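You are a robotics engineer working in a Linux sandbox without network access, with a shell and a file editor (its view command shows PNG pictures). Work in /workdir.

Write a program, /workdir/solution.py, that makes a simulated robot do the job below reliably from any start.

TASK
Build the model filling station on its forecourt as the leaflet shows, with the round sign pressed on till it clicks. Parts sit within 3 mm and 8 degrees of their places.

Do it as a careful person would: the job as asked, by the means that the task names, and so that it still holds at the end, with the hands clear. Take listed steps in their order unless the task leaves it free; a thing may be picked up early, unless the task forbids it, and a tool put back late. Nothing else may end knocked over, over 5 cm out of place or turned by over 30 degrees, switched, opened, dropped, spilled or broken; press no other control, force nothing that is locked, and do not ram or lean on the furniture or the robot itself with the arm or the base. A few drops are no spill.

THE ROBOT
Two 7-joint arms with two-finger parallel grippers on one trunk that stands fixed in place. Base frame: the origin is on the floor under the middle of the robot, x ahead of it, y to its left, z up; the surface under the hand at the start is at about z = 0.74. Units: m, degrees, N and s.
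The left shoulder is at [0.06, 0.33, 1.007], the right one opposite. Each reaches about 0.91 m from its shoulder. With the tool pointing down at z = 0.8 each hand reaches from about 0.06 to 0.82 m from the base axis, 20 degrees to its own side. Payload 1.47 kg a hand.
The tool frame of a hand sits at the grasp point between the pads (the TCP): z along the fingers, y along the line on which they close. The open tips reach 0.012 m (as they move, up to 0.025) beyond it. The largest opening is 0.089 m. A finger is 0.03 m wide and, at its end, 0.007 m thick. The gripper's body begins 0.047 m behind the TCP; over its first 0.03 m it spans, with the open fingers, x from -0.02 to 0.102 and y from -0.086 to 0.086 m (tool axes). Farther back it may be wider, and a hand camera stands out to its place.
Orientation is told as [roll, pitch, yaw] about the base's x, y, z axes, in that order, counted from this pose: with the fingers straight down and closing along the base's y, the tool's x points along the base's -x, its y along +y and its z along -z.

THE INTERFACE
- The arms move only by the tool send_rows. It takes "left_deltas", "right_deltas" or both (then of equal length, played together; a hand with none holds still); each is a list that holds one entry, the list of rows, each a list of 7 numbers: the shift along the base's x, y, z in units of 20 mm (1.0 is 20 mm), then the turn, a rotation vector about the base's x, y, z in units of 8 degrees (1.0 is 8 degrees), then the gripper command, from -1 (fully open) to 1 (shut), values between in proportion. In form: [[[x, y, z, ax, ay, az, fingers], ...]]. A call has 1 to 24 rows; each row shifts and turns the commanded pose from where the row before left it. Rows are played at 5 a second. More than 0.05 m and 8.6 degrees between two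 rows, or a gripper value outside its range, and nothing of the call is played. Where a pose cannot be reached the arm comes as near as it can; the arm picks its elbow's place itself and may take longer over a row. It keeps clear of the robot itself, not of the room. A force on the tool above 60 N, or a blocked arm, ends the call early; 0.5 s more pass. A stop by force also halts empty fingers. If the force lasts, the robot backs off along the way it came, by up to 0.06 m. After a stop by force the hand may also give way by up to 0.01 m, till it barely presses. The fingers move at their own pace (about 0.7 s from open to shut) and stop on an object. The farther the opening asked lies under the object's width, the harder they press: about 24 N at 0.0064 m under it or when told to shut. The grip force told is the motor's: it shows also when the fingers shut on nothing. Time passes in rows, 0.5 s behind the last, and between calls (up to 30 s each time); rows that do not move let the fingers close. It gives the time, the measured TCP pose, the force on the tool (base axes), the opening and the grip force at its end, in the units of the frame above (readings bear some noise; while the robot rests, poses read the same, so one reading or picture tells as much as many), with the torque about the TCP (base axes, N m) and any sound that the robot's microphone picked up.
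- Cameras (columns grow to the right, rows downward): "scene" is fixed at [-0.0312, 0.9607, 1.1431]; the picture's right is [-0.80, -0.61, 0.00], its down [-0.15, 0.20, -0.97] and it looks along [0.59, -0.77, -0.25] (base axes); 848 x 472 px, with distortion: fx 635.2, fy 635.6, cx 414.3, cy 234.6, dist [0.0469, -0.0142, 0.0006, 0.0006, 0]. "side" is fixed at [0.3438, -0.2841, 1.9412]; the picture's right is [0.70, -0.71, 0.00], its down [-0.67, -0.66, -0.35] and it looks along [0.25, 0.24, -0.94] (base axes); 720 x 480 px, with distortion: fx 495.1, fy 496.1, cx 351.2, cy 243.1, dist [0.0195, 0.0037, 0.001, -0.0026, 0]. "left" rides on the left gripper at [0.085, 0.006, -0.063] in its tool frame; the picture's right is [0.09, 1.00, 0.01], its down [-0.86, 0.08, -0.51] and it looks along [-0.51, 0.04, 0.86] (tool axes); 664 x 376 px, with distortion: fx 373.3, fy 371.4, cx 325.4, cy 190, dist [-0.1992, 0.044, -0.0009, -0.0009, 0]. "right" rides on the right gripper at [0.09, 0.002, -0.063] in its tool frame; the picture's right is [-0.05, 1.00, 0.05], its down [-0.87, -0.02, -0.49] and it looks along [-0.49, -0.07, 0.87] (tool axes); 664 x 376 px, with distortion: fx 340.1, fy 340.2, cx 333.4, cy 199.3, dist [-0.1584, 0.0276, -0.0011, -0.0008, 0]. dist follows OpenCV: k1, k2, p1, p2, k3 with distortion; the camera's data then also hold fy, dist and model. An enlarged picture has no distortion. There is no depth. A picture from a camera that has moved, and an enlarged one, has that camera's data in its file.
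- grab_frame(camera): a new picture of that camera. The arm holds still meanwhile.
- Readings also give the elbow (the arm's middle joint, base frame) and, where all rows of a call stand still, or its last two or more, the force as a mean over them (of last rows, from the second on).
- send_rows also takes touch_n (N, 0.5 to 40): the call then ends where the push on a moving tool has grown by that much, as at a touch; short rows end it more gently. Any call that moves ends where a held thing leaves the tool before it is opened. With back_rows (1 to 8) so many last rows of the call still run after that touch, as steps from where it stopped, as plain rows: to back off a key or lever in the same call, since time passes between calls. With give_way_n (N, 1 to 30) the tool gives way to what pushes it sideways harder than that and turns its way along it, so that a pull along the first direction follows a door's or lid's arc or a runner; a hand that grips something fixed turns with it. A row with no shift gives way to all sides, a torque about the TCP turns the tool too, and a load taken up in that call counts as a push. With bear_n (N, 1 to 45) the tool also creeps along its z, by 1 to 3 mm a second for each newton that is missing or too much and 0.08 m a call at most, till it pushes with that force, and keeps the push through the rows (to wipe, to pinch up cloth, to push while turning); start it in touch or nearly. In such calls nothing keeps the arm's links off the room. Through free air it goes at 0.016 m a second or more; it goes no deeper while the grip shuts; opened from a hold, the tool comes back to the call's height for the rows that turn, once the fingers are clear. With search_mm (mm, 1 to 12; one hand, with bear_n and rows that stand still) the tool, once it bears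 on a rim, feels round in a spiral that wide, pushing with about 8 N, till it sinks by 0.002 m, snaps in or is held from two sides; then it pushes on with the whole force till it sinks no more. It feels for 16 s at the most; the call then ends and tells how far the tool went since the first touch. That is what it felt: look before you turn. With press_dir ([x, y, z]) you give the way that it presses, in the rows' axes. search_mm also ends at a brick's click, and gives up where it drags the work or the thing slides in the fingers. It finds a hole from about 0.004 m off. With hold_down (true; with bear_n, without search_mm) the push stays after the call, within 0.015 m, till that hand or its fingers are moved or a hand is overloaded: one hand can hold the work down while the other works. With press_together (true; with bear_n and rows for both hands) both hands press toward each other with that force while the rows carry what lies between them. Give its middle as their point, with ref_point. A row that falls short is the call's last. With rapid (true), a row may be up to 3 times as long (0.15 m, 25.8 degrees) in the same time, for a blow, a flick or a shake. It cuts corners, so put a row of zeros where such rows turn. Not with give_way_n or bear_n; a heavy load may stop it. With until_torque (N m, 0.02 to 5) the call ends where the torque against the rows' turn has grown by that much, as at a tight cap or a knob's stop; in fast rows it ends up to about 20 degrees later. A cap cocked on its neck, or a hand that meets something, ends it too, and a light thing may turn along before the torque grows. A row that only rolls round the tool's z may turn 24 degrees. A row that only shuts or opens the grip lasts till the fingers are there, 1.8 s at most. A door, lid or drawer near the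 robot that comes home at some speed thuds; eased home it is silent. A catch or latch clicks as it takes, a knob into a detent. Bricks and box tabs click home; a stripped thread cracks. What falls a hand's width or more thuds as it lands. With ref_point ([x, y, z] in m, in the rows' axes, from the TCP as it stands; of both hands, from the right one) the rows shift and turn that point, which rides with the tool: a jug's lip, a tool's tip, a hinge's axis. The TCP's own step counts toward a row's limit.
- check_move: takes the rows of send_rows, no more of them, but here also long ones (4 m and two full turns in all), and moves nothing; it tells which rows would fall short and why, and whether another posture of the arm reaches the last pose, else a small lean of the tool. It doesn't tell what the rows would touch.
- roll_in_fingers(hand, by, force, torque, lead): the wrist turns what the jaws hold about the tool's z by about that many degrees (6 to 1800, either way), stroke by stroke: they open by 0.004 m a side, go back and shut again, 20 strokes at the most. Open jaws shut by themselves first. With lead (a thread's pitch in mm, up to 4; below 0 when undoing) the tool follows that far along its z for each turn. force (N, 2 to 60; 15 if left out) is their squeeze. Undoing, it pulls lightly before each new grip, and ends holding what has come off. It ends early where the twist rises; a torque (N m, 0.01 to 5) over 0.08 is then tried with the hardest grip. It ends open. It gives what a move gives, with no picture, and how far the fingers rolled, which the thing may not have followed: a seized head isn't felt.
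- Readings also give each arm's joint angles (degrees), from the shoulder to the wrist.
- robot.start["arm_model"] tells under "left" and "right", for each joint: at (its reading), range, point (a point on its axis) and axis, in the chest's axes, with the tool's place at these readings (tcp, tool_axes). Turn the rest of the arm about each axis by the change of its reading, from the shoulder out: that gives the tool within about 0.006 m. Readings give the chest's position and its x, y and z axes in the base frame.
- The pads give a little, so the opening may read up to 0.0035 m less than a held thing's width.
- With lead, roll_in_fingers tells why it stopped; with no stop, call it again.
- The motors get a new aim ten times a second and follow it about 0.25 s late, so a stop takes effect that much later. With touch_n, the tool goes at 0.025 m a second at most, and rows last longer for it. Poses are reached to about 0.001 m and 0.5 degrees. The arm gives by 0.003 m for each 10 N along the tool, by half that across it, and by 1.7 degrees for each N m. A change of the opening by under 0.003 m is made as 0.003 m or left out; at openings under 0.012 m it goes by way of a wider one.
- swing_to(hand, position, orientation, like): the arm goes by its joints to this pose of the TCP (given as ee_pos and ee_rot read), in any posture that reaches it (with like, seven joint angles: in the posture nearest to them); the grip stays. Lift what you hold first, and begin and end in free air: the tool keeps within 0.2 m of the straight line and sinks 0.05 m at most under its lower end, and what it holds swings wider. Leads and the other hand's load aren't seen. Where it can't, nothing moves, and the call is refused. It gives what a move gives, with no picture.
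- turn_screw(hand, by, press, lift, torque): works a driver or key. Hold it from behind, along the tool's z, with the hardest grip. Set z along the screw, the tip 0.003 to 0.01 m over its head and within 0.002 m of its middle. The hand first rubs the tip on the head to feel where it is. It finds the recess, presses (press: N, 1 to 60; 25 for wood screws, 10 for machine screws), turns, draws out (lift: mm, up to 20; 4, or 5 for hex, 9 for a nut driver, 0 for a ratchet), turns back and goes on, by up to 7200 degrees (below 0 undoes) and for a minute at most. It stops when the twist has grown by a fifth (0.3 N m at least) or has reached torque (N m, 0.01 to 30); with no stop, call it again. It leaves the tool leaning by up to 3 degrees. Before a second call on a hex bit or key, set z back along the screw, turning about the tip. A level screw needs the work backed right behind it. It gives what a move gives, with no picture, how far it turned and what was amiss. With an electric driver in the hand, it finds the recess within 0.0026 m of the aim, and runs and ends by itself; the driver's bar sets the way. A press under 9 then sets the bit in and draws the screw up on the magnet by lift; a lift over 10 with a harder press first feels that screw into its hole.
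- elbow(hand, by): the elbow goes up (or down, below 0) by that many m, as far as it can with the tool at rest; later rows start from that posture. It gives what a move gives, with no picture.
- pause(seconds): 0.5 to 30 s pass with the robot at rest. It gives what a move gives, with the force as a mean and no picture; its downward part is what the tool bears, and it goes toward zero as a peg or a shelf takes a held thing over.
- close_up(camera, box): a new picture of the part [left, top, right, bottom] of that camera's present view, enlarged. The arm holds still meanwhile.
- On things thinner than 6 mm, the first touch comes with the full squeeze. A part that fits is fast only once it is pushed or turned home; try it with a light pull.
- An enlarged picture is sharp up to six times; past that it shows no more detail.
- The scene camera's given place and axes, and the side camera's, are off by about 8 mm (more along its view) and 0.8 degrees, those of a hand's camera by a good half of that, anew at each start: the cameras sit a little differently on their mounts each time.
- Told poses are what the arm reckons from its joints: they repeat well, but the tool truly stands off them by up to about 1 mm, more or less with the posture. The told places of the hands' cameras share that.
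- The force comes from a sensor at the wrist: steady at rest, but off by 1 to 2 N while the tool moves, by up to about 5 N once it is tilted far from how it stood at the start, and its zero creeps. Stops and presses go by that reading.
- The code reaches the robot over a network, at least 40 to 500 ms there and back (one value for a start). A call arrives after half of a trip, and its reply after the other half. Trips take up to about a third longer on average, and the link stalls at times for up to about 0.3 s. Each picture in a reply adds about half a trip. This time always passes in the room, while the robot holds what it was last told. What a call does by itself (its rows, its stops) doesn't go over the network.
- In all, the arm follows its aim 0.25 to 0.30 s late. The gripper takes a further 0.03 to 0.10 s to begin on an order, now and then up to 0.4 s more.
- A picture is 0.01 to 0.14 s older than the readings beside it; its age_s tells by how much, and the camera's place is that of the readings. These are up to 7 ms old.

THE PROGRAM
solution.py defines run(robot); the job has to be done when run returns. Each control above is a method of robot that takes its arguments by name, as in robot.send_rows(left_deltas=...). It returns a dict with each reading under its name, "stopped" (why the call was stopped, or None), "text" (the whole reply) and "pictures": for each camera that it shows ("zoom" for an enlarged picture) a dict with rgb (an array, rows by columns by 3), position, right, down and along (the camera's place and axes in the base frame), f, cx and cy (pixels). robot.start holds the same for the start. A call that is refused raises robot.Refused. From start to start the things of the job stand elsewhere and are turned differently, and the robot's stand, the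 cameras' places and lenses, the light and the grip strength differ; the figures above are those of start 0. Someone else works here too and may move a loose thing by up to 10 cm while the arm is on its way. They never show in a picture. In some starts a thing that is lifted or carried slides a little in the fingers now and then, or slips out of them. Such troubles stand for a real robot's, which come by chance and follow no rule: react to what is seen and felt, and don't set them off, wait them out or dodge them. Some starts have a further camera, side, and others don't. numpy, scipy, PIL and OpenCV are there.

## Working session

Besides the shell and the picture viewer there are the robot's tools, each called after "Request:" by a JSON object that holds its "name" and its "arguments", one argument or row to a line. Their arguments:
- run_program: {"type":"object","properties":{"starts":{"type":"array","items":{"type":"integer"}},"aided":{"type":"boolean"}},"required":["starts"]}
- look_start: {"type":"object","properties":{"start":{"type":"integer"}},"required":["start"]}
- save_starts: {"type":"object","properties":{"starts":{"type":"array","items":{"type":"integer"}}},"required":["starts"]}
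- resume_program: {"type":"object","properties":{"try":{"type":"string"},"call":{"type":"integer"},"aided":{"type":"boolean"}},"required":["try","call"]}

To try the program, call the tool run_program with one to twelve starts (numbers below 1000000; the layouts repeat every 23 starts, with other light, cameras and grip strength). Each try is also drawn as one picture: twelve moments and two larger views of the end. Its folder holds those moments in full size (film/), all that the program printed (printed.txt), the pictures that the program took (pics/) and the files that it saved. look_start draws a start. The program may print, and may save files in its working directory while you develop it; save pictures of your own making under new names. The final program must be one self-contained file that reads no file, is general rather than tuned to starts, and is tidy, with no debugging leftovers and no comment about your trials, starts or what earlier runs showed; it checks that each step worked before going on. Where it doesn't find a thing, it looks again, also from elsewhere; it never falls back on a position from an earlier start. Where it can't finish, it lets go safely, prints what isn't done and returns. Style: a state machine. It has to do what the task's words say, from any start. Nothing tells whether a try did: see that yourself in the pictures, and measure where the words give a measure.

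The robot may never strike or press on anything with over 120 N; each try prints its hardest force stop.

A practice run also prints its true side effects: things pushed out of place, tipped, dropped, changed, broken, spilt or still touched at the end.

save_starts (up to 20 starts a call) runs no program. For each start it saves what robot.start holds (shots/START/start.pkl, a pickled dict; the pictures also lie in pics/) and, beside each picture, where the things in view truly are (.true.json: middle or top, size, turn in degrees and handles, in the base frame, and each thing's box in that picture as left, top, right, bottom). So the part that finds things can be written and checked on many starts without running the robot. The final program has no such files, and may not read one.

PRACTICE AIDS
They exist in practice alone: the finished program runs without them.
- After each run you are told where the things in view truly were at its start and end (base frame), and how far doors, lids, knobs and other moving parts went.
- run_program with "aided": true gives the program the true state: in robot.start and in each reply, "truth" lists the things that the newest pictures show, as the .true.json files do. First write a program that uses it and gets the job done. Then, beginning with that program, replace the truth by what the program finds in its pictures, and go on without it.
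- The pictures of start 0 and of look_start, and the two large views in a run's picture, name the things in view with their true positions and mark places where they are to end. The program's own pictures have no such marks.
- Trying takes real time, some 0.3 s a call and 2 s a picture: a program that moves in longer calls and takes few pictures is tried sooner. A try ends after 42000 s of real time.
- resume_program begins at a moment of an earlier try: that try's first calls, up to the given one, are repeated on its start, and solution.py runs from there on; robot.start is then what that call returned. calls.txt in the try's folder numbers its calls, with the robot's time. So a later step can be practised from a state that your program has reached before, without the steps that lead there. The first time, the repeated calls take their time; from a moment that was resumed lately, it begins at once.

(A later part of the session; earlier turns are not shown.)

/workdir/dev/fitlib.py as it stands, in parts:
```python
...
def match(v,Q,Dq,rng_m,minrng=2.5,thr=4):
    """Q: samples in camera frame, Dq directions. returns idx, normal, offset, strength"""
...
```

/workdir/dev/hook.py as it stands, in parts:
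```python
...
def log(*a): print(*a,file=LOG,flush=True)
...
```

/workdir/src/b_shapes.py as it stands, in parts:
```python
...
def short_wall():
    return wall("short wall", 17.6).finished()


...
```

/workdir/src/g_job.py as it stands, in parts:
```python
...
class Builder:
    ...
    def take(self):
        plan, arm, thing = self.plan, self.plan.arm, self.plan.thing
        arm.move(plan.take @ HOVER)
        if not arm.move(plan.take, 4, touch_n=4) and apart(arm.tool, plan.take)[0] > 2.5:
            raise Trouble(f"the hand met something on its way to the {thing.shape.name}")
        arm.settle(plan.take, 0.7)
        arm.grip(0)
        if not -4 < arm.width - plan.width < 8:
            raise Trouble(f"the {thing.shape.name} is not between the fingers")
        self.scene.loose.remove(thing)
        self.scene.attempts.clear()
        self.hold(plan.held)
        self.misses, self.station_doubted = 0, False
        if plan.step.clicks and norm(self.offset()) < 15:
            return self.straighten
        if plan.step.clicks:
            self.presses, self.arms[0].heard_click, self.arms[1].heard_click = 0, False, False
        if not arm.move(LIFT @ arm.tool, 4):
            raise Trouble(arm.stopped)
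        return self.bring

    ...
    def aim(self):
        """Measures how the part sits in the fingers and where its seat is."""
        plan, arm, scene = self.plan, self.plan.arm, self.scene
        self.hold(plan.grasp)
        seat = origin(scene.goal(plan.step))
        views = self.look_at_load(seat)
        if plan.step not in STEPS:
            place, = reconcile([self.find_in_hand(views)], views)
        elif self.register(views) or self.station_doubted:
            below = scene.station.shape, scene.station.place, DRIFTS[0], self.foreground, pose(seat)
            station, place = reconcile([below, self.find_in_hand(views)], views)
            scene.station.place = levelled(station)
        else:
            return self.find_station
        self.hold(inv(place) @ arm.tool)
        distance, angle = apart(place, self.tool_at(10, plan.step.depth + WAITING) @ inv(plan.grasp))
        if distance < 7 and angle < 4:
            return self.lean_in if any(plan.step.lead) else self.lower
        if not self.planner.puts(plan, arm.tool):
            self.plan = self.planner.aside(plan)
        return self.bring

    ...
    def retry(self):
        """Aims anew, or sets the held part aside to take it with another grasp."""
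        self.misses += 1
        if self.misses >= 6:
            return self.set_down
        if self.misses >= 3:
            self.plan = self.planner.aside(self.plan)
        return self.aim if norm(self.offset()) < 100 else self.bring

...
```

```bash
cd /workdir && cat > dev/dg.py <<'E'
"""dg.py run start [fromCall toCall] : compact story"""
import sys,re
r,s=sys.argv[1:3]; a,b=(int(x) for x in (sys.argv[3:5] or (0,99999)))
call=0; last={}; pics=[]; out=[]; part=''
for l in open(f'/workdir/runs/{int(r):03d}_start{s}/log.txt'):
    m=re.match(r'== (\w+) call (\d+)',l)
    if m: call=int(m[2]); st=m[1]
    mm=re.match(r'     ([a-z ]+) (\d\.\d\d \[.*)',l)
    if mm: last[mm[1]]=last.get(mm[1],[])[-1:]+[re.sub(r'(\d\d)\.\d\b|(?<=[\[ -]\d)\.\d\b',r'\1',mm[2].strip()).replace(', ',',')]
    if l.startswith('   picture'): pics.append(l.split()[1])
    if not a<=call<=b: continue
    if m and st in('missed','drag','set_down','inspect','find_station','press','straighten','give_up','survey'): print(f'{st}@{call}',end=' ')
    if 'PLAN' in l:
        part=re.match(r'   PLAN ([a-z ]+) (left|right)',l)[1]
        print(f'\n{call} p{pics[-1]}',re.sub(r'\.\d\b','',l.strip()[5:]).replace(', ',','),'<',last.get(part,[''])[-1 - (part in('short wall','column')):],end=' ')
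    if l.startswith('!!'): print('!!'+l[12:60].strip(),end=' ')
    if 'DROP' in l: print('DROP',re.sub(r'\.\d\b','',l[l.index('['):l.index(']')+1]),end=' ')
print()
E
python3 dev/dg.py 49 1030; python3 dev/dg.py 49 1031 380 9999
```

```text
survey@50 
78 p28 short wall right w8 tilt 10/10 [10,0,65] [180,-10,180] < ['0.73 [555,-260,754] [-0,-0,84]', '0.62 [532,-172,755] [0,-0,60]'] DROP [-43, 62, 34] !!dropped short wall') survey@102 
123 p39 short wall right w8 tilt 1/0 [0,0,67] [180,0,0] < ['0.80 [613,-15,775] [89,0,170]', '0.51 [556,-262,755] [-0,0,83]'] missed@161 missed@172 missed@183 
203 p51 short wall left w8 tilt 0/0 [0,0,67] [180,0,180] < ['0.74 [516,-88,755] [-0,-0,111]', '0.76 [613,-13,775] [90,0,171]'] missed@237 missed@248 missed@259 
277 p63 short wall left w8 tilt 0/0 [0,0,67] [180,0,180] < ['0.88 [614,-13,776] [91,0,170]', '0.81 [514,-88,755] [0,0,141]'] missed@308 missed@319 missed@330 
349 p75 short wall right w8 tilt 10/10 [10,0,65] [180,-10,180] < ['0.85 [542,90,755] [0,-0,141]', '0.81 [615,-12,774] [89,0,171]'] missed@384 missed@395 missed@406 
425 p87 short wall right w8 tilt 10/10 [10,0,65] [180,-10,180] < ['0.89 [614,-11,776] [90,0,170]', '0.82 [544,-31,755] [0,0,81]'] missed@454 missed@465 missed@476 
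497 p101 short wall right w8 tilt 0/0 [0,0,67] [180,0,180] < ['0.86 [614,-11,775] [89,0,171]', '0.81 [560,67,755] [-0,0,81]'] missed@532 missed@543 missed@554 
570 p113 short wall right w8 tilt 0/0 [0,0,67] [180,0,180] < ['0.82 [513,-107,755] [-0,0,80]', '0.75 [611,-10,776] [90,0,170]'] 

388 p99 roof right w57 tilt 16/10 [-31,0,29] [180,-10,0] STAGE < ['0.85 [737,-67,759] [13,0,80]'] !!there is no place to set the roof down') !!there is no place to set the roof down') !!there is no place to set the roof down') !!there is no place to set the roof down') !!there is no place to set the roof down') !!there is no place to set the roof down') set_down@424 survey@431 
449 p116 roof right w57 tilt 10/10 [-14,-0,27] [180,-10,0] < ['0.77 [730,-283,741] [0,0,83]'] 
479 p124 red pump right w20 tilt 30/30 [0,3,67] [180,-30,-90] < ['0.45 [692,164,740] [-0,-0,150]'] 
518 p132 green pump left w20 tilt 20/20 [0,-1,67] [180,-20,-90] < ['0.61 [689,257,741] [-0,0,138]'] DROP [158, -2, 27] !!dropped green pump') survey@546 
568 p143 green pump left w20 tilt 9/10 [-0,22,24] [0,-80,90] STAGE < ['0.72 [745,165,748] [90,0,103]'] 
597 p149 green pump left w20 tilt 10/10 [-0,22,24] [0,-80,90] STAGE < ['0.72 [739,195,748] [90,0,83]'] 
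632 p155 green pump left w20 tilt 0/0 [-0,22,29] [90,90,0] STAGE < ['0.71 [695,275,748] [89,-0,173]'] 
663 p161 green pump left w20 tilt 0/0 [-0,22,29] [90,90,0] STAGE < ['0.71 [682,279,748] [89,-0,143]'] 
693 p167 green pump left w20 tilt 1/0 [-0,22,29] [90,90,0] STAGE < ['0.61 [576,-107,748] [89,1,-96]'] 
727 p173 green pump left w20 tilt 1/0 [-0,22,29] [90,90,0] STAGE < ['0.59 [755,213,748] [90,0,-96]'] 
758 p179 green pump left w20 tilt 1/0 [-0,22,29] [90,90,0] STAGE < ['0.69 [719,285,747] [89,-0,-126]'] 
```

```bash
cd /workdir && export OMP_NUM_THREADS=1 && python3 dev/dg.py 49 1027 200 9999; python3 dev/dg.py 49 1029 450 9999;  python3 dev/dg.py 49 1028 0 400; ls runs/049_start1031/st | sort -n | tr '\n' ' ' | sed 's/.pkl//g'
```

```text
233 p61 long wall left w8 tilt 30/30 [-8,-0,62] [180,-30,0] < ['0.83 [675,296,754] [-0,-0,88]'] DROP [-256, 42, 14] !!dropped long wall') !!stopped (left hand): the held thing left the too survey@261 drag@287 !!there is no way to get at the long wall') survey@289 
328 p91 long wall left w8 tilt 41/60 [47,0,30] [0,-30,0] STAGE < ['0.30 [615,349,830] [-147,2,72]'] !!the long wall is not to be seen') survey@352 drag@403 !!there is no way to get at the long wall') survey@405 
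445 p133 long wall left w8 tilt 5/30 [-8,-0,62] [180,-30,0] < ['0.47 [772,274,776] [-1,24,80]'] 
458 p137 long wall left w8 tilt 2/0 [-11,-0,85] [180,0,0] STAGE < ['0.36 [777,323,754] [2,0,88]'] 
498 p145 long wall left w8 tilt 30/30 [-8,-0,62] [180,-30,0] < ['0.69 [595,297,753] [-0,0,-91]'] 

477 p108 red pump right w20 tilt 0/0 [-0,0,49] [-180,0,90] < ['0.66 [651,-173,754] [-0,0,20]'] DROP [-55, -23, 39] !!dropped red pump') !!the red pump is not to be seen in the hand') !!stopped in row 4 (right hand): the held thing le survey@518 
541 p123 red pump left w14 tilt 1/90 [-25,0,51] [180,-90,0] < ['0.74 [589,97,783] [150,-89,114]'] 
586 p131 green pump right w14 tilt 0/0 [-0,0,49] [180,0,180] < ['0.57 [650,-262,754] [-0,-0,76]'] DROP [99, -22, 38] !!dropped green pump') survey@611 
632 p142 green pump left w14 tilt 10/10 [26,0,14] [0,-80,0] STAGE < ['0.63 [587,-65,780] [59,-89,143]'] 
664 p148 green pump left w14 tilt 69/20 [18,0,59] [180,20,0] < ['0.49 [580,292,763] [9,-89,49]'] 
701 p154 column right w12 tilt 10/10 [1,0,82] [180,-10,180] < ['0.55 [732,-175,754] [0,-0,64]', '0.48 [754,-237,754] [-0,0,0]'] 
740 p162 column right w12 tilt 10/10 [-10,-0,86] [180,-10,0] < ['0.48 [754,-237,754] [-0,0,0]', '0.45 [755,-237,754] [-0,-0,-2]'] DROP [24, -25, 77] !!dropped column') survey@764 
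785 p173 column right w12 tilt 36/60 [27,0,92] [180,-60,180] < ['0.65 [498,7,762] [95,2,-107]', '0.65 [499,7,762] [95,3,-107]'] 
830 p181 canopy left w54 tilt 0/0 [11,0,24] [180,0,180] < ['0.73 [502,-221,753] [0,0,92]'] DROP [-7, -15, 107] !!dropped canopy') survey@858 
877 p192 canopy right w54 tilt 12/0 [11,0,30] [180,0,180] < ['0.90 [472,60,751] [-12,0,90]'] missed@914 missed@922 missed@930 
953 p204 canopy right w54 tilt 0/0 [-0,0,24] [180,0,180] < ['0.82 [599,-230,753] [0,-0,-90]'] missed@989 missed@1000 missed@1008 
1028 p216 canopy right w54 tilt 1/0 [-11,-0,24] [180,0,0] < ['0.89 [560,-231,753] [0,-0,-90]'] missed@1062 missed@1074 missed@1085 
1105 p228 canopy right w54 tilt 1/0 [11,0,24] [180,0,180] < ['0.77 [540,-229,753] [0,-0,-90]'] missed@1135 missed@1147 missed@1159 
1177 p240 canopy right w54 tilt 0/0 [-0,0,24] [180,0,0] < ['0.78 [580,-230,753] [0,-0,-90]'] missed@1208 missed@1220 missed@1230 !!there is no place to set the canopy down') !!there is no place to set the canopy down') !!there is no place to set the canopy down') set_down@1235 survey@1241 drag@1268 !!there is no way to get at the canopy') survey@1269 drag@1318 
survey@53 
83 p28 short wall left w8 tilt 10/10 [0,0,67] [180,-10,0] < ['0.81 [705,243,755] [0,0,82]', '0.66 [729,312,755] [-0,0,87]'] DROP [6, 68, 43] !!dropped short wall') survey@107 
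126 p39 short wall left w35 tilt 10/10 [0,-7,62] [180,-10,-90] < ['0.65 [705,244,755] [0,-0,82]', '0.78 [716,1,789] [172,-77,-0]'] 
163 p47 short wall left w8 tilt 27/40 [26,0,62] [0,-50,0] STAGE < ['0.78 [716,1,789] [172,-77,-0]', '0.81 [717,0,788] [173,-77,-1]'] !!stopped in row 4 (left hand): the force on the t !!there is no place to set the short wall down') !!there is no place to set the short wall down') !!there is no place to set the short wall down') !!there is no place to set the short wall down') !!there is no place to set the short wall down') set_down@204 survey@211 !!the short wall is not to be seen') survey@240 
284 p82 short wall left w8 tilt 20/70 [-18,-0,65] [180,-70,0] < ['0.76 [594,281,772] [-164,-89,73]', '0.78 [595,281,772] [-165,-89,74]'] 
326 p90 long wall left w8 tilt 40/40 [-3,0,91] [180,-40,0] < ['0.74 [780,271,755] [0,0,88]'] DROP [-278, 131, 24] !!dropped long wall') survey@353 
369 p101 long wall left w8 tilt 40/40 [1,0,68] [180,-40,0] < ['0.80 [759,280,755] [0,0,91]'] 
48 80 86 94 96 100 116 123 132 135 152 161 172 176 187 197 208 215 230 239 252 254 258 277 286 294 297 312 321 330 334 350 358 366 368 372 388 395 405 408 412 413 416 417 420 421 422 423 426 431 449 456 466 469 479 489 501 503 518 527 540 542 546 568 577 586 588 597 606 617 621 632 641 649 651 663 671 679 684 693 701 712 715 727 736 744 746 758 768 
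```

```bash
cd /workdir && ls && wc -l src/*
```

```text
dev
pics
runs
shots
solution.py
src
start0
tmp
   187 src/a_geometry.py
   346 src/b_shapes.py
   291 src/c_vision.py
   304 src/d_arm.py
   263 src/e_scene.py
   267 src/f_plan.py
   531 src/g_job.py
  2189 total
```

```bash
cd /workdir && cat src/g_job.py
```

```text
# ---------------------------------------------------------------------------- the job

MOST_SETBACKS = 30
MOST_TRIES = 14  # at one step of the leaflet
DOWNWARD = [0, 0, -1]
# How far from its known place the working hand's camera, and the other one, may show the station.
DRIFTS = (1.2, 1.2, 0.4, 0.01, 0.01, 0.3), (2, 2, 1.5, 0.15, 0.15, 0.6)


class Builder:
    """The state machine: each state does one step of the job and returns the next state."""

    def __init__(self, robot):
        self.robot = robot
        self.arms = [Arm(robot, "left"), Arm(robot, "right")]
        self.scene = self.planner = self.plan = None
        self.mishap = None  # about where the last setback happened, if it was with a part
        self.doubted = np.full(3, np.inf)  # where a part last seemed to have been moved from
        self.station_doubted = False  # whether it has been sought anew while this part is held
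        self.overview, self.close_views = [], []  # kept till the first survey is done
        self.setbacks, self.misses, self.presses, self.tries = 0, 0, 0, dict.fromkeys(STEPS, 0)

    def run(self):
        state = self.unfold
        while state:
            try:
                state = state()
            except Exception as trouble:
                print(f"{state.__name__}: {trouble}")
                self.setbacks += 1
                fallbacks = {self.give_up: self.finish, self.finish: None}
                state = fallbacks.get(state, self.recover if self.setbacks <= MOST_SETBACKS else self.give_up)
        undone = [step.shape.name for step in STEPS if not self.scene or step not in self.scene.built]
        undone += ["click of the sign"] * (not self.clicked)
        print("Not done: " + ", ".join(undone) if undone else "The filling station is built.")

    @property
    def clicked(self):
        return any(arm.heard_click for arm in self.arms)

    # ---- moving and looking

    def other(self, arm):
        return self.arms[arm is self.arms[0]]

    @property
    def seeing(self):
        return [arm for arm in self.arms if not arm.dazzled]

    def nearest(self, point):
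        return min(self.seeing, key=lambda arm: norm(arm.shoulder - point))

    def surroundings(self, arm):
        if self.scene is None:
            return np.concatenate([[box((200, 2000), 2000, (0, TABLE_HEIGHT + 275))], self.other(arm).boxes])
        return np.concatenate([self.scene.obstacles(), self.scene.clutter, self.scene.floor, self.other(arm).boxes])

    def travel(self, arm, goal):
        arm.drive(arm.route(goal, arm.riding, self.surroundings(arm), peril=self.scene.peril if len(arm.load) else None))

    def park(self, arm):
        if max(apart(arm.tool, arm.home)) > 10:
            self.travel(arm, arm.home)

    def look(self, arm, points, count, distances, earlier=(), spread=45, twist=0.0, enlarged=False):
        """Up to so many views of the points from different sides."""
        other, views = self.other(arm), []
        withdrawn = pose(rotate(other.tool, origin(HOVER))) @ other.boxes
        obstacles = np.concatenate([self.surroundings(arm), grown(other.boxes, 30), grown(withdrawn, 15)])
        blockers = np.concatenate([self.scene.obstacles(), other.boxes])
        blockers = blockers[[not inside(points.mean(0)[None], piece[None])[0] for piece in blockers]]
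        for _ in range(0 if arm.dazzled else count):
            cameras = [*earlier, *(view.camera for view in views)]
            route = viewpoint_route(arm, points, distances, obstacles, self.scene.crowded, blockers, cameras, spread, twist)
            if route is not None:
                arm.drive(route)
                views += arm.views(points, enlarged)
        return views

    def look_alone(self, arm, points, count, distances, **options):
        self.park(self.other(arm))
        views = self.look(arm, points, count, distances, **options)
        if len(views) < 2:
            raise Trouble("there is no place to look from")
        return views

    def look_over_station(self, arm=None):
        """Views of the station, by which it is placed anew and rid of the parts that are not in their places."""
        scene = self.scene
        points = carry(scene.station.place, lattice([-110, 0, 120], [-70, 0, 70], [110]))
        views = self.look_alone(arm or self.nearest(points.mean(0)), points - 70 * Z, 4, (300, 350, 400), spread=60)
        scene.relocate(views)
        scene.audit(views)
        return views

    # ---- getting to know the scene

    def unfold(self):
        for arm in self.arms:
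            arm.move(pose(Z * max(0, origin(arm.home)[2] - origin(arm.tool)[2])) @ arm.tool)
        for arm in self.arms:
            arm.unfold()
        return self.orient

    def look_down(self, arm, at, roll, across=0):
        """Adds a view from this point high over the arm's side of the table, turned so far toward the other side."""
        side = np.sign(arm.shoulder[1])
        shift, tilt = min(self.setbacks, 1) * RANDOM.uniform([(-70, -30, 0), (-6, -10, 0)], [(0, 30, 0), (6, 6, 0)])
        camera = pose(at * np.array([1, side, 1]) + shift, tilt - 8 * Y - across * side * X) @ spin(Z, roll) @ spin(X, 180)
        self.park(self.other(arm))
        self.travel(arm, camera @ inv(arm.mount))
        self.overview += arm.views(carry(camera, (at[2] - TABLE_HEIGHT) * Z))

    def orient(self):
        """Finds the forecourt, its board and the leaflet from high above."""
        self.overview = []
        for arm in self.seeing:
            self.look_down(arm, (530, 220, 1280), 90 * np.sign(arm.shoulder[1]) - 90)
            self.look_down(arm, (600, 130, 1260), -90)
        brightest = max(self.overview, key=lambda view: view.glare)
        brightest.arm.dazzled = brightest.glare > 0.25 and len(self.seeing) == 2
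        if len(self.seeing) == 1:
            self.overview = [view for view in self.overview if not view.arm.dazzled]
            self.look_down(*self.seeing, (480, -40, 1260), -90, 25)
        self.scene = Scene(self.overview)
        return self.calibrate

    def agree(self, views):
        """Corrects both cameras by these views, and both arms so that they put the forecourt in one place."""
        station = self.scene.station
        views = [view for view in views if sightings(station.shape, station.place, [view], NO_BOXES)]
        places = [calibrated(arm, station, [view for view in views if view.arm is arm]) for arm in self.seeing]
        station.place = levelled(stepped(places[0], step_between(places[0], places[-1]) / 2))
        for arm, place in zip(self.seeing, places):
            shift = (origin(station.place) - origin(place)).clip(-1.2, 1.2)
            arm.offset, arm.tool = arm.offset + shift, pose(shift) @ arm.tool

    def calibrate(self):
        """Works out from views of the forecourt how each hand's camera truly sits, and its white."""
        top = carry(self.scene.station.place, lattice([-140, 0, 140], [-85, 85], [6]))
        self.close_views = [view for arm in self.seeing[::-1]
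                            for view in self.look_alone(arm, top, 5, (260, 320, 380), spread=55, twist=80)]
        self.agree(self.close_views)
        self.scene.set_around(self.overview + self.close_views)
        self.planner = Planner(self.arms, self.scene)
        return self.survey

    def survey(self):
        """Looks over the whole board and the table in front of it, or around the place of a mishap."""
        scene, views = self.scene, []
        spots = [(-265, 100), (-265, -120), (265, 100), (265, -120)]
        if self.setbacks:
            views = self.look_over_station()
            spots = spots + RANDOM.uniform(-60, 60, (4, 2))
        if self.mishap is not None:
            spots = carry(inv(scene.station.place), self.mishap)[:, :2]
        patches = [carry(scene.station.place, lattice([x - 60, x, x + 60], [y - 60, y, y + 60], [20])) for x, y in spots]
        for points in sorted(patches, key=lambda points: self.nearest(points.mean(0)).side):
            views += self.look_alone(self.nearest(points.mean(0)), points, 3, (260, 320, 380))
        if self.overview:
            self.agree(self.close_views + views)
            scene.set_around(self.overview + views)
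        scene.review(views)
        for alike in KINDS:
            scene.recheck(alike, views)
        if self.setbacks and scene.missing():
            scene.review(views, scene.missing())
        if self.mishap is not None and scene.missing():
            self.mishap = None
            return self.survey
        if self.overview:
            scene.map_clutter(views, self.overview + self.close_views)
            self.overview, self.close_views = [], []
        return self.choose

    # ---- one step of the leaflet

    def choose(self):
        """Has a close look at the next part and its neighbours, and plans how to take it."""
        scene, step, self.plan = self.scene, self.scene.due, None
        if any(done.clicks for done in scene.built) and not self.clicked and self.presses < 2:
            return self.press
        if step is None:
            return self.inspect
        self.tries[step] += 1
        if self.tries[step] > MOST_TRIES:
            return self.give_up
        for looked in (False, True):
            things = [thing for thing in scene.loose if thing.shape is step.shape]
            if not things:
                raise Trouble(f"the {step.shape.name} is not to be seen")
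            if not looked:
                points = carry(things[0].place, step.shape.spots[:30, 0] + step.shape.spots[:30, 1])
                scene.review(self.look_alone(self.nearest(things[0].middle), points, 3, (210, 260, 320, 400)), [step.shape])
        scene.attempts += [replace(thing) for thing in things]
        self.plan = self.planner.plan(step)
        return self.approach if self.plan else self.drag

    def drag(self):
        """Draws a part that cannot be gripped where it lies into the open, with the shut fingertips."""
        thing = next(thing for thing in self.scene.loose if thing.shape is self.scene.due.shape)
        arm, tool, shift = self.planner.dragging(thing)
        self.park(self.other(arm))
        arm.grip(0)
        self.travel(arm, LIFT @ tool)
        arm.move(pose(-4 * Z) @ tool, 1.5, touch_n=2.5)
        if abs(origin(arm.tool)[2] - origin(tool)[2]) > 3.5:
            raise Trouble(f"the {thing.shape.name} is not under the fingers")
        arm.follow([*5 * [arm.tool], *line(arm.tool, pose(shift) @ arm.tool, 4)], bear_n=3, give_way_n=5, press_dir=DOWNWARD)
        thing.place = pose((origin(arm.tool) - origin(tool)) * [1, 1, 0]) @ thing.place
        arm.move(LIFT @ arm.tool, 4, touch_n=6)
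        return self.choose

    def approach(self):
        """Brings the open hand over the part, and makes sure that it is still there."""
        arm, thing = self.plan.arm, self.plan.thing
        self.park(self.other(arm))
        arm.grip(opened(self.plan.width))
        self.travel(arm, self.plan.take @ HOVER)
        views, others = arm.views(thing.middle[None]), self.scene.obstacles(thing)
        if sightings(thing.shape, thing.place, views, others):
            score, place = locate(thing.shape, thing.place, views, (2, 2, 0.3, 0.2, 0.2, 2), others)
            distance, angle = apart(place, thing.place)
            if score > 0.45 * thing.score and distance < 4 and angle < 7:
                thing.place = place
            elif norm(thing.middle - self.doubted) > 3:
                self.doubted = thing.middle
                return self.choose
        return self.take

    def take(self):
        plan, arm, thing = self.plan, self.plan.arm, self.plan.thing
        arm.move(plan.take @ HOVER)
        if not arm.move(plan.take, 4, touch_n=4) and apart(arm.tool, plan.take)[0] > 2.5:
            raise Trouble(f"the hand met something on its way to the {thing.shape.name}")
        arm.settle(plan.take, 0.7)
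        arm.grip(0)
        if not -4 < arm.width - plan.width < 8:
            raise Trouble(f"the {thing.shape.name} is not between the fingers")
        self.scene.loose.remove(thing)
        self.scene.attempts.clear()
        self.hold(plan.held)
        self.misses, self.station_doubted = 0, False
        if plan.step.clicks and norm(self.offset()) < 15:
            return self.straighten
        if plan.step.clicks:
            self.presses, self.arms[0].heard_click, self.arms[1].heard_click = 0, False, False
        if not arm.move(LIFT @ arm.tool, 4):
            raise Trouble(arm.stopped)
        return self.bring

    def straighten(self):
        """Moves the sign sideways till the pole under it stands upright."""
        self.steer(0, self.offset()[2], touch_n=4)
        return self.let_go

    def hold(self, grasp):
        """Notes how the part sits in the fingers, if it is still there."""
        plan = self.plan
        plan.arm.load = NO_BOXES
        if plan.arm.width < 3.5:
            raise Trouble(f"the {plan.thing.shape.name} has slipped out")
        plan.grasp, plan.width = grasp, plan.arm.width
        plan.arm.load = inv(grasp) @ plan.thing.shape.solids

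    @property
    def carried(self):
        """The pose of the held part."""
        return self.plan.arm.tool @ inv(self.plan.grasp)

    def offset(self):
        """Where the leading corner of the held part is, counted from where it belongs."""
        step = self.plan.step
        return carry(inv(self.scene.goal(step)) @ self.carried, step.corner)[0] - step.corner

    def tool_at(self, outward, height, lean=1.0):
        """Where the tool is with the held part on its way into its seat."""
        step = self.plan.step
        return self.scene.goal(step) @ step.entering(outward, height, lean) @ self.plan.grasp

    def bring(self):
        self.park(self.other(self.plan.arm))
        self.travel(self.plan.arm, self.tool_at(10, self.plan.step.depth + WAITING))
        return self.aim

    def look_at_load(self, seat):
        """One or two views of the held part and of the station under it, from its own hand and from the free one."""
        step, helper, views = self.plan.step, self.other(self.plan.arm), self.plan.arm.views(seat[None])
        points = carry(self.carried, step.shape.spots[:40, 0] + step.shape.spots[:40, 1])
        if step in STEPS:
            around = (origin(step.goal) + lattice([-90, 0, 90], [-70, 0, 70], [0])).clip((-150, -95, 6), (150, 95, 6))
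            points = np.concatenate([points, carry(self.scene.station.place, around)])
        views += self.look(helper, points, 2 - len(views), (280, 350, 430), [view.camera for view in views], 70, enlarged=True)
        if not views:
            raise Trouble("there is no place to look from")
        return views

    @property
    def foreground(self):
        """What may hide the station."""
        return np.concatenate([self.plan.arm.boxes, boxes_of(self.scene.loose)])

    def register(self, views):
        """Makes the views agree on the station, as the first of them places it; tells whether they show it."""
        station = self.scene.station
        found = [locate(station.shape, station.place, [view], DRIFTS[view.arm is not self.plan.arm], self.foreground)
                 for view in views]
        if found[0][0] > RECOGNISED:
            station.place = levelled(found[0][1])
        for view, (score, seen) in zip(views[1:], found[1:]):
            if score > RECOGNISED:
                view.told = station.place @ inv(seen) @ view.told
        return max(score for score, _ in found) > SURE

    def find_in_hand(self, views):
        """Where the views show the held part, even if it has slid or turned in the fingers or is back to front."""
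        plan, arm, shape = self.plan, self.plan.arm, self.plan.thing.shape
        others = np.concatenate([self.scene.obstacles(), arm.tool @ arm.hand(arm.width + 2)])
        pads, play = arm.tool @ pose((fingertip(arm.width) - 8) * Z), shape.play + abs(plan.lean) / 2
        across = 2 if arm.dazzled else 0.5  # another hand's camera shows the pads less exactly where they are told to be

        def fit(slide, turn, guess=self.carried):
            slack = (slide, across, slide, play, 1.5 * slide, play)
            score, place = locate(shape, varied(guess, np.r_[0, 0, 0, turn * Y], pads), views, slack, others, pads)
            return score * (1 - 0.02 * slide - 0.002 * abs(turn)), place

        found = [fit(1.5, 0), fit(7, 0)]
        if len(shape.twins) == 1:
            found.append(fit(7, 0, self.carried @ spin(Z, 180)))
        if max(score for score, _ in found) < SURE:
            found += [fit(7, turn) for turn in range(-75, 76, 15)]
        score, place = max(found, key=lambda pair: pair[0])
        if score < GLIMPSED:
            raise Trouble(f"the {shape.name} is not to be seen in the hand")
        return shape, place, (1, 0.6 * across, 1, play, 1, play), others, pads

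    def aim(self):
        """Measures how the part sits in the fingers and where its seat is."""
        plan, arm, scene = self.plan, self.plan.arm, self.scene
        self.hold(plan.grasp)
        seat = origin(scene.goal(plan.step))
        views = self.look_at_load(seat)
        if plan.step not in STEPS:
            place, = reconcile([self.find_in_hand(views)], views)
        elif self.register(views) or self.station_doubted:
            below = scene.station.shape, scene.station.place, DRIFTS[0], self.foreground, pose(seat)
            station, place = reconcile([below, self.find_in_hand(views)], views)
            scene.station.place = levelled(station)
        else:
            return self.find_station
        self.hold(inv(place) @ arm.tool)
        distance, angle = apart(place, self.tool_at(10, plan.step.depth + WAITING) @ inv(plan.grasp))
        if distance < 7 and angle < 4:
            return self.lean_in if any(plan.step.lead) else self.lower
        if not self.planner.puts(plan, arm.tool):
            self.plan = self.planner.aside(plan)
        return self.bring

    def find_station(self):
        """Has the free hand look whether the station has been moved."""
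        self.station_doubted = True
        self.look_over_station(self.other(self.plan.arm))
        return self.bring

    def steer(self, outward, height, **options):
        """Brings the held part to this point of its way in, as exactly as the joints allow."""
        arm, tool = self.plan.arm, self.tool_at(outward, height)
        if arm.move(tool, 1.5, 1.5, **options):
            arm.settle(tool, 0.45, carry(inv(self.plan.grasp), self.plan.step.corner))

    def sink(self, height, force, stride=1.0):
        """Lowers the held part to this height over its place, or till it bears with this force."""
        arm = self.plan.arm
        if self.offset()[2] > height:
            arm.move(pose((height - self.offset()[2]) * Z) @ arm.tool, stride, touch_n=force)
        self.hold(self.plan.grasp)

    def lean_in(self):
        """Dips one corner into the socket, slides it home and stands the part up."""
        arm, step = self.plan.arm, self.plan.step
        arm.move(self.tool_at(6, step.depth + 2.5), 4, 2)
        self.steer(-1.4 - 0.5 * self.misses, step.depth + 2.5, touch_n=2.5)
        self.sink(step.depth - 3, 2, 0.7)
        for beyond, sunk in ((0.8, 4.5), (1.6, 3.5), (2.4, 3)):
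            slide = rotate(self.scene.goal(step), (beyond * step.side - self.offset()) * [1, 1, 0])
            arm.follow(pose(np.outer(np.minimum(np.arange(1, 14) / 10, 1), slide)) @ arm.tool,
                       bear_n=3, give_way_n=2, press_dir=DOWNWARD)
            if self.offset()[2] < step.depth - sunk:
                across = rotate(self.scene.goal(step), self.offset().clip(-1, 1) * np.abs(step.side))
                arm.move(pose(across) @ self.tool_at(0, self.offset()[2] + 0.5, lean=0), swing=1.5)
                return self.seat
        return self.missed

    def lower(self):
        self.steer(0, self.plan.step.depth + 3, touch_n=4)
        return self.seat

    def seat(self):
        """Presses the part down, giving way to the sides, till it is at the bottom of its seat."""
        arm, step = self.plan.arm, self.plan.step
        self.sink(-3 if step.depth else -12, 3.5)
        if self.offset()[2] > 1.3 and step.depth:
            arm.follow(np.tile(arm.tool, (8, 1, 1)), bear_n=7, give_way_n=1.5, press_dir=DOWNWARD)
        if self.offset()[2] > step.proud and step.depth:
            return self.missed
        return self.let_go

    def missed(self):
        """Draws the part out again."""
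        arm, step = self.plan.arm, self.plan.step
        arm.move(pose(Z * (step.depth + WAITING - self.offset()[2])) @ arm.tool, 3)
        arm.move(self.tool_at(10, step.depth + WAITING), 4, 2)
        return self.retry

    def retry(self):
        """Aims anew, or sets the held part aside to take it with another grasp."""
        self.misses += 1
        if self.misses >= 6:
            return self.set_down
        if self.misses >= 3:
            self.plan = self.planner.aside(self.plan)
        return self.aim if norm(self.offset()) < 100 else self.bring

    def set_down(self):
        """Lowers the held part by feel and leaves it there."""
        arm = self.plan.arm
        arm.move(pose(-300 * Z) @ arm.tool, 3, touch_n=3.5)
        arm.grip(opened(arm.width))
        arm.load = NO_BOXES
        return self.recover

    def let_go(self):
        arm, thing = self.plan.arm, self.plan.thing
        arm.grip(opened(self.plan.width))
        arm.load = NO_BOXES
        arm.move(arm.tool @ HOVER, 5)
        if self.plan.step in STEPS:
            return self.check
        thing.place = self.scene.goal(self.plan.step)
        self.scene.loose.insert(0, thing)
        return self.choose

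    def check(self):
        """Makes sure that the part stands in its place."""
        arm, step, scene, helper = self.plan.arm, self.plan.step, self.scene, self.other(self.plan.arm)
        views = arm.views(origin(scene.goal(step))[None])
        if max(apart(helper.tool, helper.home)) > 10:
            views += helper.views(corners(grown(scene.goal(step) @ step.shape.solids, 45)), enlarged=bool(views))
        placed = views and self.register(views) and scene.examine(step, views, arm.boxes)[0]
        scene.set_built(scene.built + [step])
        return self.choose if placed else self.inspect

    def press(self):
        """Presses on the top of the sign with shut fingers, ever harder, till it clicks."""
        step = next(step for step in STEPS if step.clicks)
        top = carry(self.scene.goal(step), step.shape.corners[:, 2].max() * Z)[0]
        arm, tool = self.planner.pressing(top)
        self.park(self.other(arm))
        arm.grip(0)
        self.travel(arm, tool)
        arm.settle(tool, 0.6)
        arm.move(pose(-18 * Z) @ arm.tool, 1.5, touch_n=3)
        if origin(tool)[2] - origin(arm.tool)[2] > 16:
            raise Trouble("the sign is not on its pole")

        def bear(force):
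            back = (origin(tool) - origin(arm.tool)) * [1, 1, 0]  # the arm bends aside under the load
            arm.follow(pose(np.linspace(0, back, 9)[1:]) @ arm.tool, bear_n=force, press_dir=DOWNWARD)

        self.presses += 1
        for force in (6, 10, 14, 18, 23, 28, 34, 40, 45):
            bear(force)
            if self.clicked:
                break
        for force in np.linspace(force, 1, force // 8 + 2)[1:]:
            bear(float(force))
        arm.move(pose(25 * Z) @ arm.tool, 4)
        if not self.clicked:
            raise Trouble("the sign does not click")
        return self.choose

    def inspect(self):
        """Looks whether the parts that were built in are still in their places."""
        self.look_over_station()
        return self.finish if len(self.scene.built) == len(STEPS) else self.choose

    def finish(self):
        for arm in self.arms:
            self.withdraw(arm)

    # ---- when something goes wrong

    def withdraw(self, arm):
        """Opens the fingers and goes home, backing out first if the hand is hemmed in."""
        if arm.command == 1:
            arm.grip(opened(arm.width))
        for back in (arm.tool @ HOVER, pose(60 * Z) @ arm.tool @ HOVER):
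            if not arm.route(arm.home, arm.riding, self.surroundings(arm)):
                arm.move(back, 5, touch_n=8)
        self.park(arm)

    def recover(self):
        """Gets the hands clear and looks at everything anew; a part that is still held is measured again."""
        if self.planner is None:
            self.scene = None
            return self.orient
        if self.plan and len(self.plan.arm.load):
            self.plan.arm.grip(0)
            if self.plan.arm.width > 3.5:
                return self.retry
            self.plan.arm.load = NO_BOXES
        self.mishap = self.plan and (self.plan.thing.middle + origin(self.plan.arm.tool)) / 2
        self.plan = None
        for arm in sorted(self.arms, key=lambda arm: -origin(arm.tool)[2]):
            self.withdraw(arm)
        return self.survey

    def give_up(self):
        """Sets down what is still held."""
        if self.plan and len(self.plan.arm.load):
            with contextlib.suppress(Trouble, self.robot.Refused):
                self.plan = self.planner.aside(self.plan)
                self.bring()
            self.set_down()
        return self.finish


def run(robot):
    Builder(robot).run()
```

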